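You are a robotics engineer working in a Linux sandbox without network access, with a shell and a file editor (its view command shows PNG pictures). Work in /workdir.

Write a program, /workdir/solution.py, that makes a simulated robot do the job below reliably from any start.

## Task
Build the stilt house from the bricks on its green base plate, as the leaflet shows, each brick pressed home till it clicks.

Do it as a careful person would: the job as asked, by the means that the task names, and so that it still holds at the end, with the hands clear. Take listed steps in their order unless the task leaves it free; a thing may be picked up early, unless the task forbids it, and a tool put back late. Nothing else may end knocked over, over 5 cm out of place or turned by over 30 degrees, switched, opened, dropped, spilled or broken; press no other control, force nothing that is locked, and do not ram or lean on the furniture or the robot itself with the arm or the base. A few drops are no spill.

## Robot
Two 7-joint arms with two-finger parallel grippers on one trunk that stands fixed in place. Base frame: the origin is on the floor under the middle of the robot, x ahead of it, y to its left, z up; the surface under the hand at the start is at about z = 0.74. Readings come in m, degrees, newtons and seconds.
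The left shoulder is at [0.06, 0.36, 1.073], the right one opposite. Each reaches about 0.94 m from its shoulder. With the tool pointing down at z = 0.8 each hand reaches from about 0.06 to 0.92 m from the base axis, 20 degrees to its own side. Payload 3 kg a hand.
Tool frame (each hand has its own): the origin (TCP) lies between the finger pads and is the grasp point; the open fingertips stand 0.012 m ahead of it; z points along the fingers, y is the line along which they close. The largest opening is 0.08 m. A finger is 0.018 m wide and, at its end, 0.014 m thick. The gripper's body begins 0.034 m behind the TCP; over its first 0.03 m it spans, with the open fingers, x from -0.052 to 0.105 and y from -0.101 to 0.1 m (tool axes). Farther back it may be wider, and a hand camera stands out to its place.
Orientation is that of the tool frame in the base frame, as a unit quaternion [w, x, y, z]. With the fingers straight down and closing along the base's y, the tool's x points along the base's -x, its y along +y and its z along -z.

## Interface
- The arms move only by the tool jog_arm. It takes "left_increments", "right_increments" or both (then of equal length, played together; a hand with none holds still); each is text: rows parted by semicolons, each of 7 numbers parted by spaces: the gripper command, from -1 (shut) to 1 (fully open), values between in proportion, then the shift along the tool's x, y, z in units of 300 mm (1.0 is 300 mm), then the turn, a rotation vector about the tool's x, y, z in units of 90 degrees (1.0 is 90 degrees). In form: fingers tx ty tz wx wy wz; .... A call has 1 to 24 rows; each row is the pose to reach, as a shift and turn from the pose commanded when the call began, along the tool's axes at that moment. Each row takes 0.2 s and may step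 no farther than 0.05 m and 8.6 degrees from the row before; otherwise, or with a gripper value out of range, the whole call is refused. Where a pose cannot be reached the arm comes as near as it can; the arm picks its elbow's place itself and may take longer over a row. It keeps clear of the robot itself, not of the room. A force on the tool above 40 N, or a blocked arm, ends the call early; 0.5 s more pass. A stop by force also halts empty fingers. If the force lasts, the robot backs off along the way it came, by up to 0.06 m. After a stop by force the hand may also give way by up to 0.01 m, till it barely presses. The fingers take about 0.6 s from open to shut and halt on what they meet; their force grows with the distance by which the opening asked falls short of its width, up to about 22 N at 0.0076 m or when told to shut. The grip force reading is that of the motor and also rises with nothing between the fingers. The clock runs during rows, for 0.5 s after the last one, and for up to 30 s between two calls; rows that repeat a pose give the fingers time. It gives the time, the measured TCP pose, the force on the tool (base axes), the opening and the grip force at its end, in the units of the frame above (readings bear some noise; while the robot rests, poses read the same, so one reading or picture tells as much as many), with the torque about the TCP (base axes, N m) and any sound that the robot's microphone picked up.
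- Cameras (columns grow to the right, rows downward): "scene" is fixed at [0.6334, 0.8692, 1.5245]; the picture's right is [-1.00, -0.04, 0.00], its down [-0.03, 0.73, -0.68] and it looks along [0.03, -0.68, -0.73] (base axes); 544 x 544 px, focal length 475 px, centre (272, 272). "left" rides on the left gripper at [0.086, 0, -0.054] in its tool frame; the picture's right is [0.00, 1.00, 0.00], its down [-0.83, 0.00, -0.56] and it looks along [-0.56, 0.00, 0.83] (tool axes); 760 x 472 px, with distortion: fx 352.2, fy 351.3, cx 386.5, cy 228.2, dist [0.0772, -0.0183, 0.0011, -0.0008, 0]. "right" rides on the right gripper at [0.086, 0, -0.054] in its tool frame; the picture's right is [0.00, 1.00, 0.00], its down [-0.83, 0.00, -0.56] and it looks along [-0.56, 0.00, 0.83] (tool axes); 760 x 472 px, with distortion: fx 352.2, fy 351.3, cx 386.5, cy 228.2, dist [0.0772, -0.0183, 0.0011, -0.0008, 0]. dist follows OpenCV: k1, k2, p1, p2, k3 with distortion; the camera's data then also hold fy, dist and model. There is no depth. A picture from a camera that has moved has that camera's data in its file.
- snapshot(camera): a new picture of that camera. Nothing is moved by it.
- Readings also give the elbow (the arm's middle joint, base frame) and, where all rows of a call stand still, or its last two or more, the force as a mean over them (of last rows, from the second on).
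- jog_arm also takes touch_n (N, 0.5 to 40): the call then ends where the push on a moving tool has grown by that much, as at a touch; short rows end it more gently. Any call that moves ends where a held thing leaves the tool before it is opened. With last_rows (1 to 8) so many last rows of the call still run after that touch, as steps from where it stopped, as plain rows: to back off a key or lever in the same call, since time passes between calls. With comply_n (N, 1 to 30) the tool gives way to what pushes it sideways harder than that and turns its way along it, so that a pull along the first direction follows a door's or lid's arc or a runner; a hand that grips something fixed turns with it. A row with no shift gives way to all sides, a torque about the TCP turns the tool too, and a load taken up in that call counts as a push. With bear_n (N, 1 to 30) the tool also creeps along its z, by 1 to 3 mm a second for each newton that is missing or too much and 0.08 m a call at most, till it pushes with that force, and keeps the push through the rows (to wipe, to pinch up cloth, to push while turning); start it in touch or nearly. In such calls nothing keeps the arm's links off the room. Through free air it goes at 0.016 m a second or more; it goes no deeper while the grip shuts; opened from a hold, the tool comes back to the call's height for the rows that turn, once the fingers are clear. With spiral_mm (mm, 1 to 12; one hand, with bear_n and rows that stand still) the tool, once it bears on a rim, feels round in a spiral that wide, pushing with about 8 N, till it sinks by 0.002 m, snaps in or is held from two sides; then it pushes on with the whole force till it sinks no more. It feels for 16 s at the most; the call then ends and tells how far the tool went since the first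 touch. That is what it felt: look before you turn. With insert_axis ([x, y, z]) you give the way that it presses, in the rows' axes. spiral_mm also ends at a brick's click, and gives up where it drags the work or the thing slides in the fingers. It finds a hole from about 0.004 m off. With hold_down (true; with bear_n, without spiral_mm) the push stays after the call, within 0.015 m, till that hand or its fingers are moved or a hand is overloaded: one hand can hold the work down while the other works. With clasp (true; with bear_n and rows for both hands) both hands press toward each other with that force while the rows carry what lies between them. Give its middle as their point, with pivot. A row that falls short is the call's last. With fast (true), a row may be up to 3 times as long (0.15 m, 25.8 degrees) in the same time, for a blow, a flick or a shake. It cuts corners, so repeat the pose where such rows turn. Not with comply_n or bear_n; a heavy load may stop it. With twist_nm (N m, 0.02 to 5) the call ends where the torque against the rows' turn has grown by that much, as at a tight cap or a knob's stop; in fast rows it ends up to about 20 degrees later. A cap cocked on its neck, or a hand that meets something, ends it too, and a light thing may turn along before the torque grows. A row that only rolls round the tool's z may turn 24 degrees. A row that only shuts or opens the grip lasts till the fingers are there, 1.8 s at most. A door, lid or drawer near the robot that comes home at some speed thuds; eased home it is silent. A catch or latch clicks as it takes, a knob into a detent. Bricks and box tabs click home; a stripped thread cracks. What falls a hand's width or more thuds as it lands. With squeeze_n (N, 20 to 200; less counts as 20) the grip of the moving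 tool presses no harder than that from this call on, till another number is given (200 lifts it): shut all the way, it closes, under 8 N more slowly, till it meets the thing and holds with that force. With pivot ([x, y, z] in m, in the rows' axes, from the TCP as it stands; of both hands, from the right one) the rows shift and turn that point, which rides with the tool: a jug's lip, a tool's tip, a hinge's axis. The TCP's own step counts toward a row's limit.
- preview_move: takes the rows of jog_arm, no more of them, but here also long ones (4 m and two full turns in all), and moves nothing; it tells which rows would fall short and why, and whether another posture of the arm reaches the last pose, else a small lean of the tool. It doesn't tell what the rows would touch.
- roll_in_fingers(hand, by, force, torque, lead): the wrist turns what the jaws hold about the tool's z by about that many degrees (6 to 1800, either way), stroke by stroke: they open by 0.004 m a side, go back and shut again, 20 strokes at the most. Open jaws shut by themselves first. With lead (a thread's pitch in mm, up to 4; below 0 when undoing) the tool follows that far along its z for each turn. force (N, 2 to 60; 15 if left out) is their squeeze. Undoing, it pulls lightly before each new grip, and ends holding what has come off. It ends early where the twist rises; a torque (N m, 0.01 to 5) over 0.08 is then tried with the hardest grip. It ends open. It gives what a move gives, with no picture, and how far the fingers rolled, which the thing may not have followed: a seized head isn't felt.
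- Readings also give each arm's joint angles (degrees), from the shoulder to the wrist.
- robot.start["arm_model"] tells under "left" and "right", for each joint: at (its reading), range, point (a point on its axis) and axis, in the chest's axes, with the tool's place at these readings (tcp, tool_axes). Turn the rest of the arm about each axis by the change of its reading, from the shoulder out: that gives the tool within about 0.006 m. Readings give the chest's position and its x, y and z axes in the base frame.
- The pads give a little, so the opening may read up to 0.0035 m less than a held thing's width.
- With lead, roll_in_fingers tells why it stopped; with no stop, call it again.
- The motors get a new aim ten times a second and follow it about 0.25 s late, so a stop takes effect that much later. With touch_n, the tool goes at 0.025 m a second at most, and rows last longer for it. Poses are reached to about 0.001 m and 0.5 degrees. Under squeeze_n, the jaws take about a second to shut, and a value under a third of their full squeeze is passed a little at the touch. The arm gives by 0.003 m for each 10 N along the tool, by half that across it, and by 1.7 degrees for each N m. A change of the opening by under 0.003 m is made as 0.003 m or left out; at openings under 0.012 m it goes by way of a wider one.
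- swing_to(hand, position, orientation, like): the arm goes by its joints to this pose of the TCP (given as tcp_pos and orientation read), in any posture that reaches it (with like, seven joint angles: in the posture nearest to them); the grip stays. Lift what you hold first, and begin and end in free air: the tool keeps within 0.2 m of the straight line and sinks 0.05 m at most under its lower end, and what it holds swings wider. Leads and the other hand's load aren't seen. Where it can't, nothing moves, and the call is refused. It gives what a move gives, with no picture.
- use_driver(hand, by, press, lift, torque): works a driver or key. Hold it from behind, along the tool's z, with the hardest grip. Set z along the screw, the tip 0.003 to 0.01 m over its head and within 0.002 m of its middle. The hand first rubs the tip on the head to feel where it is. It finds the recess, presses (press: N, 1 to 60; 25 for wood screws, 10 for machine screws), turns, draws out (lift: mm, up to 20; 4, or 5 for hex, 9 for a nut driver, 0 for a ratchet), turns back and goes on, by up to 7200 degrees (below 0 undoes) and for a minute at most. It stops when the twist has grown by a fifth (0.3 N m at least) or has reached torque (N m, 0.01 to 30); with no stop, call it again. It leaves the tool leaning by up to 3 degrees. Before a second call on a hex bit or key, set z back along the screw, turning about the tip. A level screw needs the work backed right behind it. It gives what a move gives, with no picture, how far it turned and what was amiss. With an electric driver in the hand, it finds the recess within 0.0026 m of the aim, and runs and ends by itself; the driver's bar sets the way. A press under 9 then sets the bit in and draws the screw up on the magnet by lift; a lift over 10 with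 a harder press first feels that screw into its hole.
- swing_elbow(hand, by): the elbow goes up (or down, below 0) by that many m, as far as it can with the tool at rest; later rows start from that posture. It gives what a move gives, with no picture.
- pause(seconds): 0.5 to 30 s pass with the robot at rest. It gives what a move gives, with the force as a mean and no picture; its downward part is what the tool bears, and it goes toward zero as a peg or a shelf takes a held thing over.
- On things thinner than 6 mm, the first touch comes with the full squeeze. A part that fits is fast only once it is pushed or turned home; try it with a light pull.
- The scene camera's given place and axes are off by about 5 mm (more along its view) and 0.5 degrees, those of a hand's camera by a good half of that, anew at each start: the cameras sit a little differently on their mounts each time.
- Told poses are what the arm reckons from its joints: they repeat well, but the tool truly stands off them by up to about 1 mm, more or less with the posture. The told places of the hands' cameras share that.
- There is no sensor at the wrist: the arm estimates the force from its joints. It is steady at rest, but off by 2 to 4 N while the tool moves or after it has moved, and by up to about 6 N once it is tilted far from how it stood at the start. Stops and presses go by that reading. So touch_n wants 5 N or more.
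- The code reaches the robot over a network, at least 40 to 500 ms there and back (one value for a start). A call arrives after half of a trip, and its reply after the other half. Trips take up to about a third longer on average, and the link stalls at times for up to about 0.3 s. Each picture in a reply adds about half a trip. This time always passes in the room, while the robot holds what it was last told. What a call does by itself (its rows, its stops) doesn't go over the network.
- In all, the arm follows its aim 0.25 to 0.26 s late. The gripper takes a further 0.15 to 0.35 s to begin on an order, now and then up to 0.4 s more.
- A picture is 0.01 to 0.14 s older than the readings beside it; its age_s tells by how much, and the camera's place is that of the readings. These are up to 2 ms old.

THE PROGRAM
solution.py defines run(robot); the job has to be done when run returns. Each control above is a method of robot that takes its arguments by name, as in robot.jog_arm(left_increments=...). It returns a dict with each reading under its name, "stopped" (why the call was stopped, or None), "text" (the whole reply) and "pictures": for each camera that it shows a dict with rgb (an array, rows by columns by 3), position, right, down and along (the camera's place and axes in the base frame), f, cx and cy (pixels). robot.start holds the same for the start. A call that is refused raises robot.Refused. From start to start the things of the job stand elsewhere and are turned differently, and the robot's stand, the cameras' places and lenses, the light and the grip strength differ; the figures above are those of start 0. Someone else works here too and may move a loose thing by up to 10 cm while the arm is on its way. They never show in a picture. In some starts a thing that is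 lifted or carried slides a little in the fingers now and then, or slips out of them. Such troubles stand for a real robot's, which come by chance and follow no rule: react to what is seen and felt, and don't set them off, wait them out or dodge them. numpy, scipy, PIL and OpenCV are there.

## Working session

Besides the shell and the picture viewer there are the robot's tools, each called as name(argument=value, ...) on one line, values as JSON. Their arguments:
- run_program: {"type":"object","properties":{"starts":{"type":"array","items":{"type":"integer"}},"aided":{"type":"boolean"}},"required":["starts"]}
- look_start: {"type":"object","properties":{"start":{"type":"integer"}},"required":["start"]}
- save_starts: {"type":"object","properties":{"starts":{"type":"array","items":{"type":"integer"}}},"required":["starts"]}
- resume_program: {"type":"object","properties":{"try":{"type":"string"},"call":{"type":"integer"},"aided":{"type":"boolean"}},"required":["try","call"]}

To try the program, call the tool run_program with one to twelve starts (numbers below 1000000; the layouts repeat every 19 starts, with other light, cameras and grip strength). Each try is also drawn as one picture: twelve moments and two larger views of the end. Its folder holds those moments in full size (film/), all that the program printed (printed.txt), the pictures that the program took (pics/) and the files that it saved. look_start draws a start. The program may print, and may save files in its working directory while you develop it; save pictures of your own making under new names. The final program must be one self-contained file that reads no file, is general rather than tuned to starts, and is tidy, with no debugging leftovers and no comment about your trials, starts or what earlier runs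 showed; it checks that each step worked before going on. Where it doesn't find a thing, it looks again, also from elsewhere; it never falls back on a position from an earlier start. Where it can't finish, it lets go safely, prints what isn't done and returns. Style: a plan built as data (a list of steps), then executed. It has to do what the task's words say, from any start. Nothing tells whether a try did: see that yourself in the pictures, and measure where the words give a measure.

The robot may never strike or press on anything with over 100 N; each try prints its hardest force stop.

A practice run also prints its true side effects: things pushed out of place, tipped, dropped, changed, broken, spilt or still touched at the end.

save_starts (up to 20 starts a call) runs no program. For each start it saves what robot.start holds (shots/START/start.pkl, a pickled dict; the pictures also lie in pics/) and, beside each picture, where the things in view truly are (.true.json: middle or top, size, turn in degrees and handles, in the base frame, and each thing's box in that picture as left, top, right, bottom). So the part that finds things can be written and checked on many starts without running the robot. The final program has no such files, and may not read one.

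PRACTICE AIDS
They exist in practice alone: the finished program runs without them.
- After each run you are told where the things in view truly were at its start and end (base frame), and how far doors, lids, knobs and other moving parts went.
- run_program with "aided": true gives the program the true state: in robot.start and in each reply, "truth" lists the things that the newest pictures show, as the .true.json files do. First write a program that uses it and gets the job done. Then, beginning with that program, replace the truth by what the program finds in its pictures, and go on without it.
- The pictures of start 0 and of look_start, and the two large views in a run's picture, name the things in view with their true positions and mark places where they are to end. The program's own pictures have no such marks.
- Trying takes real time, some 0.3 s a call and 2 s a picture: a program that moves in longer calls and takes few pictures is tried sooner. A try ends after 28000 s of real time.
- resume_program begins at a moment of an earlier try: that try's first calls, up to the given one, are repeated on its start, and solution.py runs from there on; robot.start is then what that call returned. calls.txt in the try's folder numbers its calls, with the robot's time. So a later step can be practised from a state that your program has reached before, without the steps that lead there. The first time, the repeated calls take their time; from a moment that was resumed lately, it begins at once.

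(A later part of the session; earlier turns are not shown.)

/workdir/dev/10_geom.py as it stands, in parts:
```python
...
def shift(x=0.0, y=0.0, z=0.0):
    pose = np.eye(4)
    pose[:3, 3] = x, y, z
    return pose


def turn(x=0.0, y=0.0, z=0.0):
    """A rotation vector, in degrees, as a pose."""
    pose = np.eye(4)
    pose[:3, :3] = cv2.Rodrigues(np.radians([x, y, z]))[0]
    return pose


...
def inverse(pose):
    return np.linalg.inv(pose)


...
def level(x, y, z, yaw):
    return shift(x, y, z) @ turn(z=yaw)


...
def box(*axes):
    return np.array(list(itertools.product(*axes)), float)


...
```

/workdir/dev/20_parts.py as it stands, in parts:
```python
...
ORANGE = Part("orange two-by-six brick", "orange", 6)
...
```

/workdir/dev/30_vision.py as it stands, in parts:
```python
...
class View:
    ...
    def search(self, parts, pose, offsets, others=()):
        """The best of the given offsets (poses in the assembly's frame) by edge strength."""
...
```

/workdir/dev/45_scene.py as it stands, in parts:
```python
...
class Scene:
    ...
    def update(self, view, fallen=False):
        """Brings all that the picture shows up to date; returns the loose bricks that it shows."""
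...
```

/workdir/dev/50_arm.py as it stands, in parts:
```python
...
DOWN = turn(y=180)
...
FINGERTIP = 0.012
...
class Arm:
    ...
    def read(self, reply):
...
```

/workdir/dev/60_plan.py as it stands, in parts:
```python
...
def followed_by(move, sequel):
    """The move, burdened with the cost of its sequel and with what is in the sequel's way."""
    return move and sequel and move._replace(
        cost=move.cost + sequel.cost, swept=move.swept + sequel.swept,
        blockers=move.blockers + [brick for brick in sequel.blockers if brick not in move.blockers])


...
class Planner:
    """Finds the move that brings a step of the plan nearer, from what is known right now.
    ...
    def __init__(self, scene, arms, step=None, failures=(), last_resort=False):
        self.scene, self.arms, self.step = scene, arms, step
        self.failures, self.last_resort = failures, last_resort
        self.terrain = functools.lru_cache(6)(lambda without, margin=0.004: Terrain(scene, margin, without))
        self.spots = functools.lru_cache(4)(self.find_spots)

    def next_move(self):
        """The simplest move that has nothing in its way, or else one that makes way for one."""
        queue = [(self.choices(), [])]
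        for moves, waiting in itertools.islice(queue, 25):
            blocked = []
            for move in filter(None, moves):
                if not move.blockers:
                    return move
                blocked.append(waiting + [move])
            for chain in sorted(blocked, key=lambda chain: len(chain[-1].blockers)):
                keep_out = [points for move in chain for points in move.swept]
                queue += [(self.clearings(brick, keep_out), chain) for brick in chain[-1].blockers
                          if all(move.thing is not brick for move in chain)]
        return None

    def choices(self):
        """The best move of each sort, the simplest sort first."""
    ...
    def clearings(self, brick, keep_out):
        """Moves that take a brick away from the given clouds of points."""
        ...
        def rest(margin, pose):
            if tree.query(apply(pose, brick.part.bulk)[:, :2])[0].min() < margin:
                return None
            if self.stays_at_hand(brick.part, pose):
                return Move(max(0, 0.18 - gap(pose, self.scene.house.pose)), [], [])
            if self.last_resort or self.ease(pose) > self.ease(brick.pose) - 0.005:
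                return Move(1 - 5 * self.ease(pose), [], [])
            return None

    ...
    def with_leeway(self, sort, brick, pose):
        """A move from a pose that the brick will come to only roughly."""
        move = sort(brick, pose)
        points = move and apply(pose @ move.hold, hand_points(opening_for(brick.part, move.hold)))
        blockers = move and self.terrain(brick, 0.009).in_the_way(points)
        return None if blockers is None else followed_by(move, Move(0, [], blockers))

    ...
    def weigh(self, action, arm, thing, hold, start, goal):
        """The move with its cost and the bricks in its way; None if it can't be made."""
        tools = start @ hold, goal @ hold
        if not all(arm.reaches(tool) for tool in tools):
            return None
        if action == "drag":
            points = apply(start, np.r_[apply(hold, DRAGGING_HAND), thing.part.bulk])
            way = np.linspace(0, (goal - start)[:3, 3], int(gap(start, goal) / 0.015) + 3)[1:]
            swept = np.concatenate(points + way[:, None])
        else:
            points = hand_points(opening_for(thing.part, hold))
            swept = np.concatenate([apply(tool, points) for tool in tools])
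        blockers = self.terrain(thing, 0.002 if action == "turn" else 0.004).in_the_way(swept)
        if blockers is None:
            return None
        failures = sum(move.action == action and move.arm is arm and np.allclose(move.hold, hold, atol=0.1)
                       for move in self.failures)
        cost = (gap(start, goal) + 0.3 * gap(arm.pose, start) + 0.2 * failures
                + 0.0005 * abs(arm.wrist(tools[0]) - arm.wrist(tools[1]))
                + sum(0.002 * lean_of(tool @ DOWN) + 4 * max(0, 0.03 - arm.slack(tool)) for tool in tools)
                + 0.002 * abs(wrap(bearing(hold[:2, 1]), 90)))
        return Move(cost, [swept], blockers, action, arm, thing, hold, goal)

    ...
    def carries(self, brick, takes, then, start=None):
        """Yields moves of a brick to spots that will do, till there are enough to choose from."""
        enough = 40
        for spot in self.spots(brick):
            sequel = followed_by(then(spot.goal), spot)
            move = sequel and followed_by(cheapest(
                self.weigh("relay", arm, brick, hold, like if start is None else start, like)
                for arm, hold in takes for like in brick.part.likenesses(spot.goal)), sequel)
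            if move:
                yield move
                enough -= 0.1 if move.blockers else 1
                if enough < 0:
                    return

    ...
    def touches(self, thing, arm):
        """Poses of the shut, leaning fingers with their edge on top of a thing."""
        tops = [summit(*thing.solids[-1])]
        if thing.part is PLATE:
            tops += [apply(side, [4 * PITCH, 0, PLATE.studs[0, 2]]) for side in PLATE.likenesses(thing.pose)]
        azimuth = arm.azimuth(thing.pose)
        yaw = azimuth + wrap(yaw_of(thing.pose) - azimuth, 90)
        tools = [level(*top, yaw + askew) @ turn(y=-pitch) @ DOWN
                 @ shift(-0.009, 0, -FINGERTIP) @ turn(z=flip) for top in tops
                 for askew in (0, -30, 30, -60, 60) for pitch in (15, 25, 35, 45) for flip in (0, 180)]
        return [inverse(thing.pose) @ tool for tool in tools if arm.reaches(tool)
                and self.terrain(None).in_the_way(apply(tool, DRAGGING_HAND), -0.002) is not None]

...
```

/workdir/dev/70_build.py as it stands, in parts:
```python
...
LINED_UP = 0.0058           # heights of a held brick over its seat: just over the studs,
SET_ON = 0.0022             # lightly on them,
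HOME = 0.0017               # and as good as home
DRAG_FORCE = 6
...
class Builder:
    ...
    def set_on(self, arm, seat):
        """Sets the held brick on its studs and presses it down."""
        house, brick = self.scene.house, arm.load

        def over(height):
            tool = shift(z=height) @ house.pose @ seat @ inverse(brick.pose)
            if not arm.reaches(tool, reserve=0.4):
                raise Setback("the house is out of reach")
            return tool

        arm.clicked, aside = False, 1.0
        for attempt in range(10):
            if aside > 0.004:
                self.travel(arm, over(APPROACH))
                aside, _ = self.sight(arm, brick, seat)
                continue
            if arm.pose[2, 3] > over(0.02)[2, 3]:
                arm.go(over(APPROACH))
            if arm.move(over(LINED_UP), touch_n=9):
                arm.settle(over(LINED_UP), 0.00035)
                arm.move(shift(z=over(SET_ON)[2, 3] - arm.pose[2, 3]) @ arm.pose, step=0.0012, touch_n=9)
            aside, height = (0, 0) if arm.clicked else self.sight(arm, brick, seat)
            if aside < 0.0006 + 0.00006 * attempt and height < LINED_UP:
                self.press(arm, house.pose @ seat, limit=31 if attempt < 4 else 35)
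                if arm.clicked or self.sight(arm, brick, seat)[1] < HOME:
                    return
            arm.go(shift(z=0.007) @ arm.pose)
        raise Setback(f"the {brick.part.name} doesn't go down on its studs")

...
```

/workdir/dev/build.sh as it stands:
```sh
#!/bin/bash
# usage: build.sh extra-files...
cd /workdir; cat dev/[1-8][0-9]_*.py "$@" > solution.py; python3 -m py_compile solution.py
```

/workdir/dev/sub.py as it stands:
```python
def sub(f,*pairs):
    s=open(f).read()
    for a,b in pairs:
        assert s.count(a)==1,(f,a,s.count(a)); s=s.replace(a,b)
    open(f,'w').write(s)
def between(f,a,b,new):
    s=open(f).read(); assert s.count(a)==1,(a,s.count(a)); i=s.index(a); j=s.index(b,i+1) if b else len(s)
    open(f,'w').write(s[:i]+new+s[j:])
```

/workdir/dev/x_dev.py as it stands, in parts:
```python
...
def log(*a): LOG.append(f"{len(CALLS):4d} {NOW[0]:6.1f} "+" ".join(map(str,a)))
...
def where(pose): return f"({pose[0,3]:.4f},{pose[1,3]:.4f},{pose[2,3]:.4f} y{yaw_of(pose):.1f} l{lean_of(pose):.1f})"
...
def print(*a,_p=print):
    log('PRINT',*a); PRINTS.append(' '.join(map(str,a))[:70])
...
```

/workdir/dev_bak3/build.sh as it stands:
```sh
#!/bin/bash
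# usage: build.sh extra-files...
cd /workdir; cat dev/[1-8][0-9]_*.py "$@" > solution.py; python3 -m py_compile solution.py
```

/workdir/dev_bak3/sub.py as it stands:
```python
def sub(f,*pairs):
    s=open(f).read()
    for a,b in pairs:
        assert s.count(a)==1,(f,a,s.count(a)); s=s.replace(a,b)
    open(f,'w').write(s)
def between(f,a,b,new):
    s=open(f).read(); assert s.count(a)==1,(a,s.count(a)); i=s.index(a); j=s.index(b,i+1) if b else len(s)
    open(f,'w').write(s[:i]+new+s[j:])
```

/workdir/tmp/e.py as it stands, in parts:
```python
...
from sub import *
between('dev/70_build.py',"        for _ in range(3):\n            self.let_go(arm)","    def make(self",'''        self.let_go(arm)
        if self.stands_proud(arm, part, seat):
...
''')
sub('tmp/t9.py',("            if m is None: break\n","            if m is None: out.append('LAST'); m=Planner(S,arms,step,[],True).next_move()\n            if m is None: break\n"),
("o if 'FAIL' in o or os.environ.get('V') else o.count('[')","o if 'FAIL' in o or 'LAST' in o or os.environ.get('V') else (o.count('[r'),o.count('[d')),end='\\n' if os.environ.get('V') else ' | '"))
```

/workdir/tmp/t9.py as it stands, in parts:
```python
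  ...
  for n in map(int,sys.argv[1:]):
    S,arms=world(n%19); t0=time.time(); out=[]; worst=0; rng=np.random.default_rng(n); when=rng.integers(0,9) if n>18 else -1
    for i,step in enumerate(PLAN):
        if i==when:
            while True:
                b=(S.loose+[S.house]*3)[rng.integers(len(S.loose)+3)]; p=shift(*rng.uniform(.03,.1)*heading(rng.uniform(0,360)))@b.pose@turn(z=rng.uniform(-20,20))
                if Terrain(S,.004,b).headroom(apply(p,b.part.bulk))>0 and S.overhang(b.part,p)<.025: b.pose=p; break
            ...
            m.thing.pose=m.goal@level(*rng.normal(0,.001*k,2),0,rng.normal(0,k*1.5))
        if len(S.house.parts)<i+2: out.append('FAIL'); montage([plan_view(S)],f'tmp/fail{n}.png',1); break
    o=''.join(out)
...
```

View /workdir/tmp/m.png

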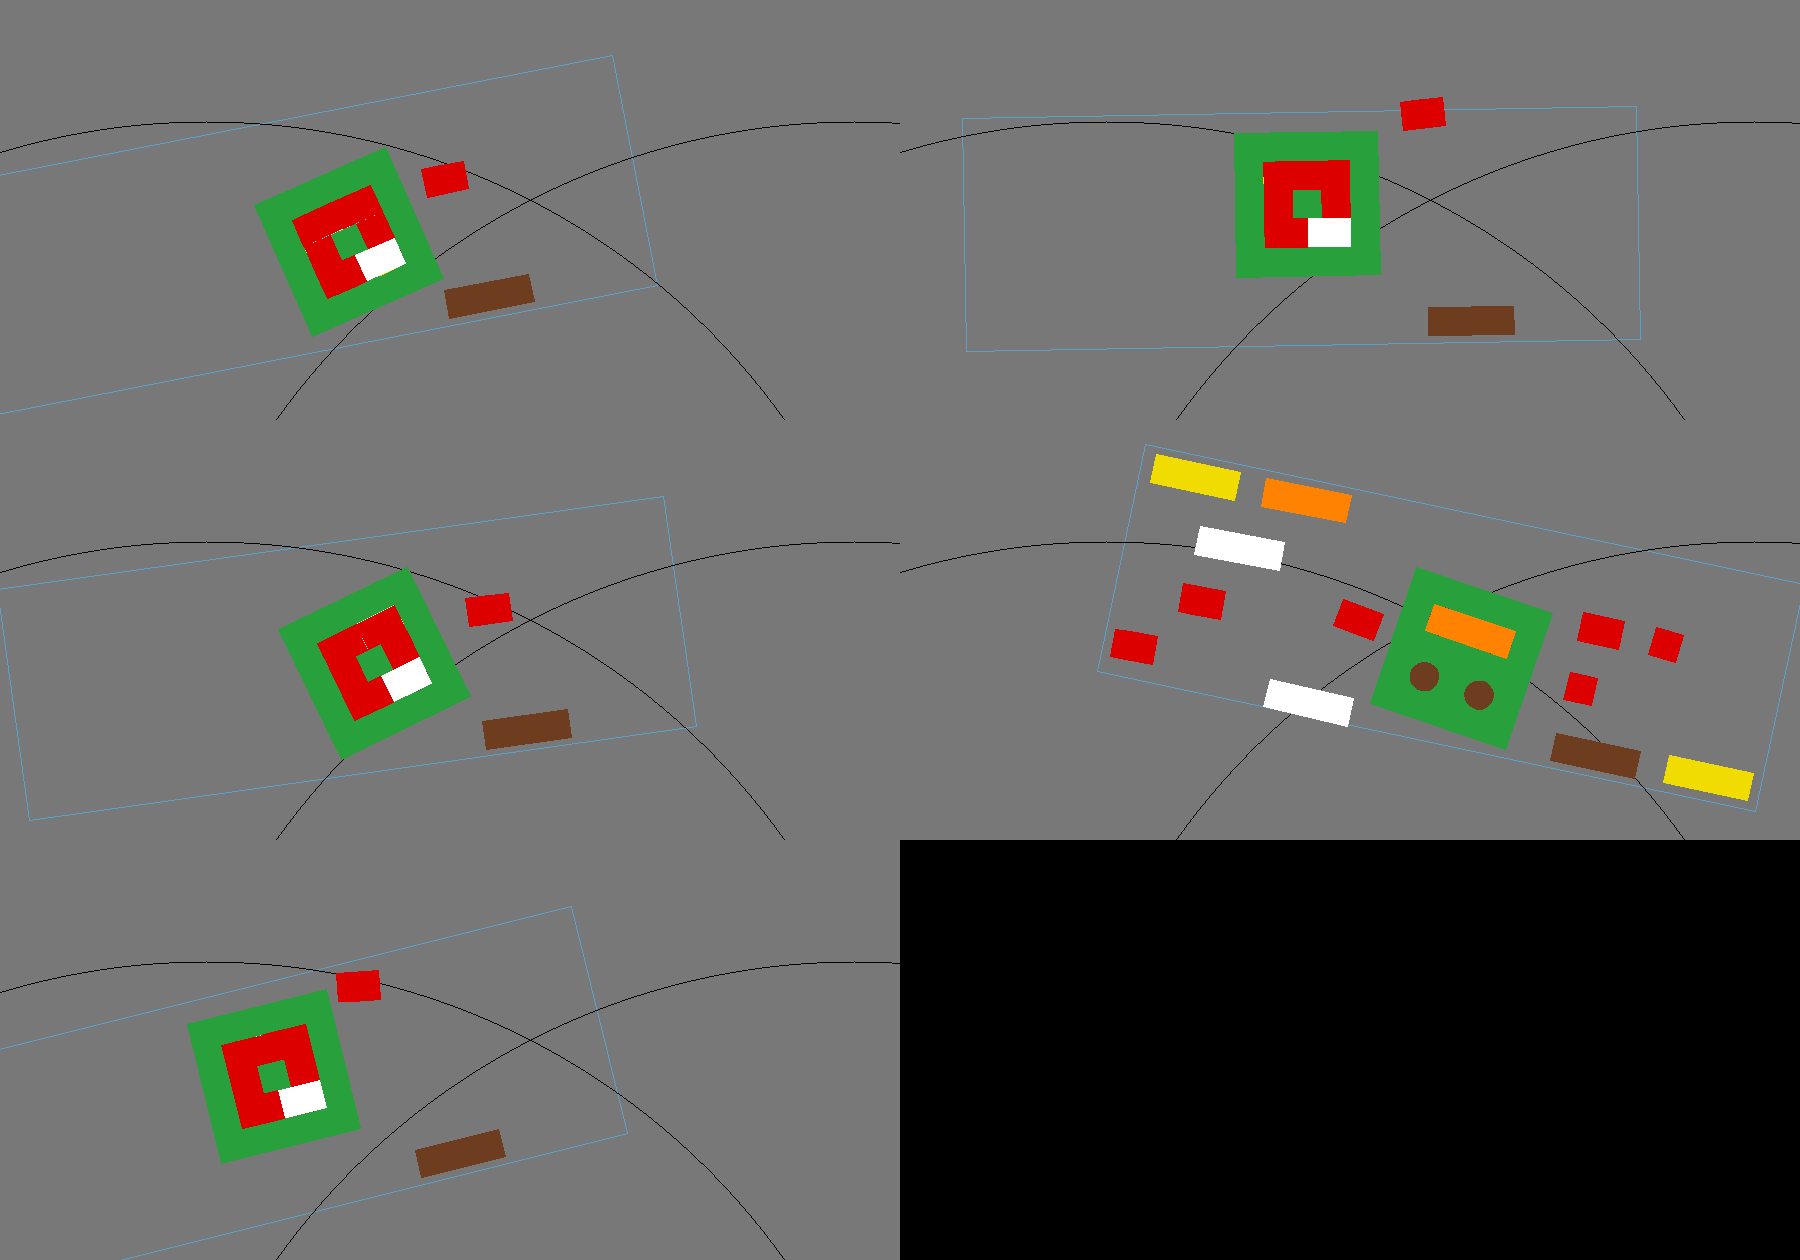

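```bash
cd /workdir && python3 - <<'E'
exec(open('dev/sub.py').read())
sub('dev/60_plan.py',('''        tools = [level(*top, yaw + askew) @ turn(y=-pitch) @ DOWN
                 @ shift(-0.009, 0, -FINGERTIP) @ turn(z=flip) for top in tops
                 for askew in (0, -30, 30, -60, 60) for pitch in (15, 25, 35, 45) for flip in (0, 180)]
''','''        skews = range(-180, 180, 15) if self.last_resort else range(-60, 61, 30)
        tools = [level(*top, yaw + skew) @ turn(y=-pitch) @ DOWN @ shift(-0.009, 0, -FINGERTIP) @ turn(z=flip)
                 for top in tops for skew, pitch, flip in box(skews, (15, 25, 35, 45), (0, 180))]
'''))
s=open('tmp/t9.py').read()
s=s.replace("when=rng.integers(0,9) if n>18 else -1","when=rng.integers(0,9 if n<1000 else 17) if n>18 else -1; when=when if n<2000 else 12+n%5")
s=s.replace("            while True:\n                b=(S.loose+[S.house]*3)[rng.integers(len(S.loose)+3)];","            m=n>=1000 and Planner(S,arms,step,[]).next_move()\n            while True:\n                b=(S.loose+[S.house]*3)[rng.integers(len(S.loose)+3)]; b=m.thing if m and b is not S.house else b;")
open('tmp/t9.py','w').write(s)
E
export OMP_NUM_THREADS=1; (V=1 python3 tmp/t9.py 104 129 152 > tmp/o2 &  V=1 python3 tmp/t9.py 154 178 > tmp/o3; wait); cat tmp/o2 tmp/o3
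```

```text
104 5s/2 LL[rr br24]L[rr br25]LLL<gr>LL[rl re5]L[dr re7]LLLLLLLASTFAIL
129 9s/2 LL[rr br22]L[rr br24]L<re>L[rr or3]LLL[rr re1]L[rr re9]LLLLLLLASTFAIL
152 7s/2 LL[rr br22]L[rr br24]LLL<gr>LL[rr re2]L[rr re6]LLLLLLLAST[dr re5]LL
154 6s/2 [dl gr6]RR<re>L[rl br19]LR[rl wh10]LASTFAIL
178 5s/2 LL[rr br25]L[rr br22]LL<re>LLLL[rl re1]LLLLLLLASTFAIL
```

```bash
cd /workdir && python3 - <<'E'
exec(open('dev/sub.py').read())
between('dev/60_plan.py','        skews = range','        return [inverse(thing.pose) @ tool','''        spins = range(0, 360, 22 if self.last_resort else 180)
        leans = [turn(z=yaw + skew) @ turn(y=-pitch) @ DOWN @ shift(-0.009, 0, -FINGERTIP) @ turn(z=spin)
                 for skew, pitch, spin in box((0, -30, 30, -60, 60), (15, 25, 35, 45), spins)]
        tools = [shift(*top) @ lean for top in tops for lean in leans]
'''.replace('22 if','20 if'))
E
export OMP_NUM_THREADS=1; (V=1 python3 tmp/t9.py 104 129 152 > tmp/o2 &  V=1 python3 tmp/t9.py 154 178 > tmp/o3; wait); cat tmp/o2 tmp/o3
```

```text
104 6s/2 LL[rr br24]L[rr br25]LLL<gr>LL[rl re5]L[dr re7]LLLLLLLAST[rr br14]LAST[dl re7]L[rr br10]L
129 10s/2 LL[rr br22]L[rr br24]L<re>L[rr or3]LLL[rr re1]L[rr re9]LLLLLLLASTFAIL
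152 7s/2 LL[rr br22]L[rr br24]LLL<gr>LL[rr re2]L[rr re6]LLLLLLLAST[dr re5]LL
154 6s/2 [dl gr6]RR<re>L[rl br19]LR[rl wh10]LASTFAIL
178 5s/2 LL[rr br25]L[rr br22]LL<re>LLLL[rl re1]LLLLLLLAST[dl re2]LL
```

```bash
cd /workdir && sed -i "s|out.append('FAIL'); montage|out.append('FAIL'); globals().get('DEBUG',lambda:0)(); montage|" tmp/t9.py && cat > tmp/t31.py <<'E'
def DEBUG():
    P=Planner(S,arms,step,[],True)
    def d(m): return m and f"{m.action} {m.arm.side} {m.thing.part.colour} {where(m.thing.pose)}->{where(m.goal)} blockers {[(b.part.colour,b.pose[:2,3].round(2)) for b in m.blockers]}"
    queue = [(P.choices(), [])]
    for moves, waiting in itertools.islice(queue, 25):
        blocked = []
        print('--',len(waiting))
        for move in moves:
            print('    ',d(move))
            if move: blocked.append(waiting + [move])
        for chain in sorted(blocked, key=lambda chain: len(chain[-1].blockers)):
            keep_out = [points for move in chain for points in move.swept]
            queue += [(P.clearings(brick, keep_out), chain) for brick in chain[-1].blockers
                      if all(move.thing is not brick for move in chain)]
exec(open('/workdir/tmp/t9.py').read())
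E
OMP_NUM_THREADS=1 python3 tmp/t31.py 154 | cut -c1-230 | head -50
```

```text
-- 0
     None
     None
     None
     drag left orange (0.8940,0.1380,0.7510 y79.0 l0.0)->(0.7636,0.1729,0.7510 y79.0 l0.0) blockers [('white', array([0.84, 0.21]))]
     drag left orange (0.8940,0.1380,0.7510 y79.0 l0.0)->(0.7636,0.1729,0.7510 y79.0 l0.0) blockers [('white', array([0.84, 0.21]))]
-- 1
     None
     drag left white (0.8410,0.2120,0.7510 y-101.0 l0.0)->(0.8887,0.2597,0.7510 y-101.0 l0.0) blockers [('yellow', array([0.92, 0.26]))]
-- 1
     None
     drag left white (0.8410,0.2120,0.7510 y-101.0 l0.0)->(0.8887,0.2597,0.7510 y-101.0 l0.0) blockers [('yellow', array([0.92, 0.26]))]
-- 2
     None
     None
-- 2
     None
     None
154 7s/2 [dl gr6]RR<re>L[rl br19]LR[rl wh10]LASTFAIL | 
```

```bash
cd /workdir && python3 - <<'E'
exec(open('dev/sub.py').read())
sub('dev/60_plan.py',('''        """The simplest move that has nothing in its way, or else one that makes way for one."""
        queue = [(self.choices(), [])]
''','''        """The simplest move that has nothing in its way, or else one that makes way for one.
        At a dead end it starts again, with the last bricks in the way taken as stuck."""
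        queue, dead_end = [(self.choices(), [])], []
'''),
('''                blocked.append(waiting + [move])
''','''                blocked.append(waiting + [move])
                dead_end = move.blockers
'''),
('''                          if all(move.thing is not brick for move in chain)]
        return None
''','''                          if all(move.thing is not brick for move in chain)]
        self.stuck.update(dead_end)
        return self.next_move() if dead_end else None

    def in_the_way(self, thing, points, margin):
        """The other bricks that the points run into; None if they run into what can't be moved."""
        blockers = self.terrain(thing, margin).in_the_way(points)
        return None if blockers is None or self.stuck.intersection(blockers) else blockers
'''),
('''self.failures, self.last_resort = failures, last_resort''','''self.failures, self.last_resort, self.stuck = failures, last_resort, set()'''),
('self.terrain(brick, 0.009).in_the_way(points)','self.in_the_way(brick, points, 0.009)'),
('self.terrain(thing, 0.002 if action == "turn" else 0.004).in_the_way(swept)','self.in_the_way(thing, swept, 0.002 if action == "turn" else 0.004)'),
('''            sequel = followed_by(then(spot.goal), spot)
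''','''            sequel = self.stuck.isdisjoint(spot.blockers) and followed_by(then(spot.goal), spot)
'''))
E
export OMP_NUM_THREADS=1; V=1 python3 tmp/t9.py 154; (timeout 560 python3 tmp/t9.py $(seq 1000 1045) > tmp/o2 &  timeout 560 python3 tmp/t9.py $(seq 2000 2045) > tmp/o3; wait); for f in tmp/o2 tmp/o3; do tr '|' '\n' < $f | grep "FAIL\|LAST" | cut -c1-250; tr '|' '\n' < $f | wc -l; done
```

```text
154 8s/2 [dl gr6]RR<re>L[rl br19]LR[rl wh10]LASTFAIL
46
46
```

```bash
cd /workdir && python3 - <<'E'
s=open('tmp/t31.py').read()
s=s.replace("    def d(m)","    P.stuck={b for b in S.loose if b.pose[0,3]>.82 and b.part is not ORANGE}\n    def d(m)")
open('tmp/t32.py','w').write(s)
E
OMP_NUM_THREADS=1 python3 tmp/t32.py 154 | cut -c1-230 | head -50
```

```text
-- 0
     None
     None
     None
     None
     None
154 9s/2 [dl gr6]RR<re>L[rl br19]LR[rl wh10]LASTFAIL | 
```

```bash
cd /workdir && sed -i 's/if b.pose\[0,3\]>.82 and/if b.pose[0,3]>.9 and/' tmp/t32.py; OMP_NUM_THREADS=1 python3 tmp/t32.py 154 | cut -c1-230 | head -50
```

```text
-- 0
     None
     None
     None
     drag left orange (0.8940,0.1380,0.7510 y79.0 l0.0)->(0.7636,0.1729,0.7510 y79.0 l0.0) blockers [('white', array([0.84, 0.21]))]
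     drag left orange (0.8940,0.1380,0.7510 y79.0 l0.0)->(0.7636,0.1729,0.7510 y79.0 l0.0) blockers [('white', array([0.84, 0.21]))]
-- 1
     None
     None
-- 1
     None
     None
154 9s/2 [dl gr6]RR<re>L[rl br19]LR[rl wh10]LASTFAIL | 
```

```bash
cd /workdir && python3 - <<'E'
exec(open('dev/sub.py').read())
sub('dev/60_plan.py',('''[0].min() < margin:''','''[0].min() < margin - 0.01 * self.last_resort:'''))
E
export OMP_NUM_THREADS=1; V=1 python3 tmp/t9.py 154 $(seq 0 18); dev/build.sh dev/x_dev.py; python3 -c "import solution"
```

```text
154 9s/2 [dl gr6]RR<re>L[rl br19]LR[rl wh10]LAST[dl wh7][dl or9]LR[rl re50][dl wh16][dl ye10]LRRRLLRRLL
0 8s/2 LL[rr br22]L[rr br24]LLLLL[rr re2]L[rr re12]LLLLLL[dl re2][rr re2]LL
1 7s/3 [dl gr8]LRR[rl br22]LR[rl wh8][rl re6][dl or8]LR[rr br5][rl wh47][dl ye12]LRRRLLRLLR
2 8s/2 [dl gr6]RR[dr gr2]L[rl br23]LR[rl re6][rl wh14][rl re50][dl wh13][dl or10]LR[dl ye16]LRRLLLRRLL
3 15s/3 [dl gr2]LL[rr br25]LR[rr or35]L[dl or2][dl or1]L[rl ye44]L[dl ye2]L[rr re1]L[rr re11]LLLLLLRL
4 11s/2 LL[rr br22]L[rr br24]LL[rr or20]LL[rr ye1]L[rr re1]L[rr re11]LLLLLL[rr re4]LL
5 10s/2 LL[rr br22]L[rr br24]LLLLL[rr re2]L[rr re8]LLLLLL[rr re2]LL
6 4s/1 [dl gr7]LRR[rl br24]LR[rl wh3][dl or9]LR[rl wh11][rl re5][dl ye7]LRRLLLRLLL
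7 6s/2 LL[rr br25]L[rr br22]LLLLLL[rl re1]LLLLLL[rl re2]LL
8 10s/2 LL[rr br22]L[rr br24]LL[rr or19]LL[rr ye25]L[rr re1]L[rr re11]LLLLLL[rr re5]LL
9 6s/2 LL[rr br24]L[rr br25]LLLLL[rl re2]L[rl re8]LLLLLL[dl re1]LL
10 7s/2 [dl gr5]R[dr gr4]RL[rl br23]LR[rl wh6][rl re10][dl or8]LR[dl wh10][dl ye10]LRRLLLRLLR
11 2s/1 L[dl gr9]RRLRLRLR[rr re5]RLLLRLLR
12 2s/1 [dl gr7]LRRLR[rl wh6][dl or6]LR[dl ye18]LRRLLLRLLL
13 10s/2 LL[rr br22]L[rr br24]LLLLLL[rr re1]LLLLLL[rr re2]LL
14 10s/2 LL[rr br22]L[rr br24]LLLLL[rr re0]L[rr re8]LLLLLL[rr re2]LL
15 10s/2 LL[rr br22]L[rr br24]LL[rr or20]LLL[rr re1]L[rr re8]LLLLLL[rr re4]LL
16 3s/1 [dl gr6]LRLRR[rl wh7][dl or7]LR[rl wh15][dl ye8]LRRLLLRLLL
17 6s/2 LL[rr br25]L[rr br22]LLLLL[rl re2]L[rl re3]LLLLLL[rl re3]LL
18 7s/2 LL[rr br24]L[rr br22]LL[rr or20]LLL[rr re2]L[rr re12]LLLLLL[dr re4]LL
```

```bash
cd /workdir && awk '$1>=395 && $1<=450' runs/020_start58/log.txt | cut -c1-210; awk '$1>=280 && $1<=325' runs/020_start70/log.txt | cut -c1-210; awk '$1>=414 && $1<=490' runs/018_start40/log.txt | cut -c1-210
```

```text
 396  663.1   sight res2 rel [ 0.41 -0.79 29.38 -0.04 -0.08  0.26] tool [0.44 0.78] aside 0.97 dH [0.22 0.89 0.02] dP [ 0.11 -0.02 -0.03 -0.01] [0.99, 0.98, 0.98, 0.96]
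 406  672.5   sight res2 rel [ 0.75 -0.01  3.64 -0.2  -0.02  0.22] tool [0.75 0.  ] aside 0.8 dH [-0.02 -0.07  0.  ] dP [-0.49  0.23  0.03  0.04] [0.89, 0.89, 0.88, 0.97]
 411  676.6   sight res2 rel [-0.35  0.83  4.46 -0.25 -0.03  0.46] tool [-0.35 -0.83] aside 1.05 dH [ 0.19 -0.08  0.  ] dP [ 0.38 -0.6  -0.04 -0.06] [0.9, 0.89, 0.9, 0.96]
 418  682.6   sight res2 rel [-0.42  0.21  4.43 -0.19 -0.03 -0.27] tool [-0.42 -0.22] aside 0.55 dH [-0.09  0.06  0.01] dP [-0.12 -0.07 -0.22  0.01] [0.9, 0.9, 0.9, 0.98]
 428  692.4   press False 13/0.0 16/0.0 23/-0.2 26/-0.2 26/-0.2 27/-0.2 28/-0.2 31/-0.2 33/-0.4 4/-0.4 end 23.8 drift [-0.15 -0.17  0.4  -0.07  0.09 -0.32]
 430  693.5   sight res2 rel [-0.54  0.28  4.27 -0.1  -0.22  0.1 ] tool [-0.53 -0.29] aside 0.65 dH [-0.24 -0.39  0.03] dP [-0.29  0.09  0.18  0.02] [0.91, 0.88, 0.88, 0.98]
 436  698.5   sight res2 rel [ 0.45 -0.07  3.48  0.15  0.11  0.12] tool [0.44 0.04] aside 0.5 dH [ 0.31 -0.36  0.04] dP [-0.26  0.13 -0.01 -0.02] [0.9, 0.85, 0.85, 0.98]
 441  704.1   press True 5/-0.2 8/-2.1 12*/-2.8 15/-2.8 1/-2.8 end 19.7 drift [ 0.66 -0.26  2.8  -0.27 -0.21 -0.16]
 445  707.6   sight res2 rel [ 0.49 -0.03  0.32 -0.05 -0.06  0.04] tool [0.48 0.03] aside 0.49 dH [ 0.8  -0.83  0.01] dP [0.3  0.18 0.23 0.01] [1.0, 1.0, 1.0, 0.96]
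 445  707.6 MOVE attach right whb12 (0.7999,-0.1593,0.7419 y77.4 l0.0) -> (0.7367,-0.0217,0.8064 y76.3 l0.1) tilt 0 wrist [17, 5] slack [33, 49]
 448  711.3   update 1.8s seen 1 loose 7 missing [] new [] gone []
 288  461.4   sight res2 rel [ 0.73  0.01  3.59 -0.06 -0.24 -0.12] tool [ 0.75 -0.01] aside 0.75 dH [ 0.19 -0.18 -0.01] dP [0.02 0.14 0.05 0.  ] [0.97, 0.99, 1.0, 0.96]
 296  469.0   sight res2 rel [-0.17 -0.52  4.5  -0.1   0.09  0.21] tool [-0.17  0.53] aside 0.61 dH [-0.18  0.09  0.  ] dP [-0.23 -0.36 -0.01  0.12] [1.0, 0.99, 0.98, 0.96]
 304  478.5   press False 9/0.1 15/-0.1 19/-0.3 24/-0.4 28/-0.5 30/-0.6 32/-0.8 4/-0.8 end 21.9 drift [-0.42  0.14  0.8   0.09 -0.08  0.09]
 306  479.7   sight res2 rel [-0.62 -0.53  4.24  0.07  0.2   0.1 ] tool [-0.64  0.52] aside 0.85 dH [-0.1  -0.64  0.02] dP [ 0.13  0.01  0.12 -0.  ] [1.0, 1.0, 1.0, 0.97]
 316  489.5   sight res2 rel [-0.77  0.47  4.3   0.07  0.03  0.14] tool [-0.78 -0.47] aside 0.95 dH [ 0.21 -0.13  0.02] dP [-0.05  0.08 -0.14 -0.01] [0.96, 0.99, 0.99, 0.94]
 325  498.1   sight res2 rel [ 0.42 -0.02  3.46  0.11  0.01 -0.19] tool [0.41 0.01] aside 0.47 dH [0.09 0.09 0.03] dP [ 0.15 -0.14  0.04 -0.16] [1.0, 1.0, 0.99, 0.96]
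 414  700.8   sight res2 rel [-0.11  0.07 -0.01 -0.31 -0.12  0.25] tool [0.11 0.07] aside 0.23 dH [ 0.77 -0.6  -0.07] dP [ 0.25 -0.38 -0.26  0.02] [0.97, 0.97, 0.97, 0.9]
 414  700.8 MOVE attach right res2 (0.6847,-0.1681,0.7511 y-103.1 l0.1) -> (0.7329,-0.0674,0.8170 y-90.7 l0.2) tilt 0 wrist [15, 21] slack [146, 73]
 417  704.8   update 3.0s seen 3 loose 8 missing [] new [] gone []
 422  714.7   sight res2 rel [-0.31 -0.08 30.75 -0.08 -0.2   0.37] tool [-0.23  0.15] aside 0.44 dH [-0.67 -0.56  0.04] dP [-0.14  0.23 -0.31 -0.02] [0.79, 0.9, 0.88, 0.92]
 432  724.5   sight res2 rel [ 1.4   0.81  4.58  0.05 -0.01 -0.36] tool [ 1.39 -0.81] aside 1.74 dH [ 1.11 -0.32  0.01] dP [ 0.18 -0.27  0.16 -0.  ] [0.82, 0.87, 0.87, 0.94]
 437  729.0   sight res2 rel [-0.89  0.28  4.58  0.3   0.25 -0.17] tool [-0.92 -0.28] aside 0.97 dH [-0.16  0.09  0.02] dP [-0.09  0.02 -0.06  0.02] [0.85, 0.87, 0.87, 0.93]
 447  738.1   sight res2 rel [ 0.81  0.03  3.54  0.18 -0.15 -0.26] tool [ 0.81 -0.02] aside 0.87 dH [ 0.42 -0.21  0.03] dP [-0.19  0.05 -0.07 -0.06] [0.88, 0.88, 0.89, 0.95]
 457  747.1   sight res2 rel [-0.16  0.23  4.54  0.09  0.05  0.3 ] tool [-0.17 -0.21] aside 0.37 dH [-0.26 -0.05  0.02] dP [-0.27 -0.65 -0.05  0.  ] [0.81, 0.89, 0.89, 0.93]
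 466  757.5   press False 9/0.1 16/0.0 19/0.1 22/-0.2 29/-0.2 32/-0.2 31/-0.2 36/-0.2 4/0.1 end 22.6 drift [-0.2  -0.6  -0.1  -0.16  0.   -0.16]
 468  758.6   sight res2 rel [-0.95  0.65  4.32 -0.12  0.01  0.38] tool [-0.95 -0.64] aside 1.28 dH [-0.43  0.29  0.04] dP [ 0.17  0.18  0.04 -0.  ] [0.87, 0.84, 0.85, 0.94]
 478  767.5   sight res2 rel [ 0.26  0.02  3.63  0.11  0.25 -0.05] tool [ 0.23 -0.01] aside 0.29 dH [ 0.   -0.14  0.04] dP [-0.22 -0.19  0.01 -0.04] [0.86, 0.79, 0.81, 0.92]
 482  772.1   press False 6/-0.4 8/-2.8 12/-3.3 5/-3.3 end 18.4 drift [ 0.02 -0.1   3.3  -0.08  0.08  0.  ]
 484  773.2   sight res2 rel [ 1.06  0.01  0.83  0.04  0.17 -0.28] tool [ 1.05 -0.01] aside 1.14 dH [ 0.76 -0.48  0.02] dP [-0.19  0.08  0.01  0.06] [0.81, 0.73, 0.77, 0.92]
 488  776.9   sight res2 rel [ 0.52  0.01  0.54 -0.08 -0.02 -0.09] tool [ 0.51 -0.  ] aside 0.54 dH [ 0.93 -0.47 -0.01] dP [ 0.08 -0.1   0.14 -0.  ] [0.89, 0.8, 0.8, 0.89]
 488  776.9 PRINT proud False clicked False
 488  776.9 MOVE relay left whb12 (0.7667,0.1442,0.7521 y78.1 l0.0) -> (0.6764,0.1070,0.7521 y78.1 l0.0) tilt 0 wrist [140, 145] slack [62, 133]
```

```bash
cd /workdir && cat > tmp/t33.py <<'E'
import glob,re,sys,numpy as np,collections
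np.set_printoptions(precision=2,suppress=True,linewidth=200)
D=collections.defaultdict(list)
for f in sorted(sum([glob.glob(f'runs/{p}/log.txt') for p in sys.argv[1:]],[])):
    L=[l for l in open(f) if ' sight ' in l and 'rel' in l or ' press ' in l or 'MOVE' in l or 'SETBACK' in l]+['MOVE']
    for i,l in enumerate(L):
        m=re.search(r'sight (\w+) rel \[(.*?)\] tool \[(.*?)\] aside ([\d.]+)',l)
        if not m: continue
        rel=np.array(m[2].split(),float); t=np.array(m[3].split(),float)
        if rel[2]>10: continue
        k='after' if 'press True' in L[i-1] else 'ok' if 'press True' in L[i+1] else 'fail' if 'press False' in L[i+1] else 'x' if 'press' in L[i-1] else 'rej'
        D[m[1] if not m[1].endswith('12') else 'blk',k].append([rel[2],*t,float(m[4])])
for k in sorted(D):
    a=np.array(D[k])
    if k[1] in('ok','after'): print(k,len(a),'h',np.percentile(a[:,0],[0,5,50,95,100]),'tx',np.percentile(a[:,1],[5,50,95]),'ty',np.percentile(a[:,2],[5,50,95]))
    elif k[1]!='x':
        a=a[a[:,0].argsort()]; print(k,len(a),' '.join(f'{h:.1f}:{x:.1f},{y:.1f}' for h,x,y,s in a))
E
python3 tmp/t33.py '016*' '018*' '020*'
```

```text
('blk', 'after') 171 h [-0.16 -0.08  0.31  0.58  0.76] tx [-0.15  0.3   0.51] ty [-0.14 -0.01  0.1 ]
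('blk', 'fail') 2 3.5:0.1,0.0 3.7:0.3,-0.0
('blk', 'ok') 183 h [3.37 3.49 3.67 3.92 4.24] tx [-0.05  0.16  0.32] ty [-0.11 -0.01  0.12]
('blk', 'rej') 12 0.5:0.4,0.1 4.1:0.5,-0.6 4.2:-0.7,0.2 4.4:0.8,-0.9 4.4:0.1,1.4 4.4:-0.1,-2.0 4.4:-0.1,1.4 4.4:0.4,0.8 4.5:-0.9,-0.5 4.5:-0.7,0.6 4.5:-0.0,0.9 4.5:0.2,-1.2
('brr4', 'after') 94 h [-0.53 -0.3   0.06  0.47  0.6 ] tx [-0.1   0.33  0.7 ] ty [-0.08  0.    0.09]
('brr4', 'fail') 3 3.1:-0.3,0.0 3.3:-0.2,0.0 3.4:0.2,-0.1
('brr4', 'ok') 109 h [2.96 3.05 3.26 3.48 3.54] tx [-0.34 -0.12  0.1 ] ty [-0.1   0.    0.09]
('brr4', 'rej') 3 0.2:0.2,-0.1 0.7:0.3,-0.0 0.9:0.3,0.0
('res2', 'after') 52 h [-0.44 -0.34 -0.03  0.24  0.37] tx [-0.22  0.1   0.48] ty [-0.1   0.    0.07]
('res2', 'fail') 4 3.6:0.2,-0.0 4.4:-0.4,-0.2 4.5:-0.2,0.5 4.5:-0.2,-0.2
('res2', 'ok') 53 h [3.03 3.25 3.51 4.31 4.63] tx [-0.21  0.2   0.56] ty [-0.27 -0.04  0.09]
('res2', 'rej') 13 0.5:0.5,-0.0 3.5:0.8,-0.0 3.6:0.8,-0.0 3.6:0.8,0.0 3.7:0.7,0.2 3.7:0.7,0.1 4.3:-0.8,-0.5 4.5:-0.2,-0.7 4.5:-0.3,-0.8 4.5:-1.4,-0.4 4.6:1.4,-0.8 4.6:-0.9,-0.3 4.7:-0.7,-1.1
('res3', 'after') 97 h [-0.42 -0.32 -0.05  0.34  0.44] tx [-0.08  0.17  0.57] ty [-0.2   0.03  0.17]
('res3', 'ok') 100 h [3.21 3.36 3.56 3.83 4.29] tx [-0.16  0.2   0.55] ty [-0.1   0.01  0.18]
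('res3', 'rej') 19 3.5:1.2,0.2 3.7:0.6,-0.1 3.7:0.7,0.1 3.7:0.8,0.0 3.8:0.8,-0.1 3.8:0.8,-0.1 3.8:0.7,-0.1 3.9:0.8,0.2 4.0:-0.5,-0.7 4.1:0.7,0.3 4.1:0.9,-0.5 4.1:-0.1,0.8 4.2:-0.8,-0.0 4.3:0.1,0.8 4.3:1.9,-0.7 4.3:0.3,0.6 4.4:-1.3,0.8 4.5:1.2,-1.0 4.7:1.0,-0.8
```

```bash
cd /workdir && python3 - <<'E'
exec(open('dev/sub.py').read())
sub('dev/70_build.py',('''            if aside < 0.0006 + 0.00006 * attempt and height < LINED_UP:
''','''            if height < LINED_UP and aside < (0.0013 if height < ENTERED else 0.0006 + 0.00006 * attempt):
'''),
('''SET_ON = 0.0022             # lightly on them,
''','''ENTERED = 0.0039            # with their tips inside it,
SET_ON = 0.0022             # lightly pressed on them,
'''))
E
dev/build.sh dev/x_dev.py; python3 -c "import solution"
```

```text
(no output)
```

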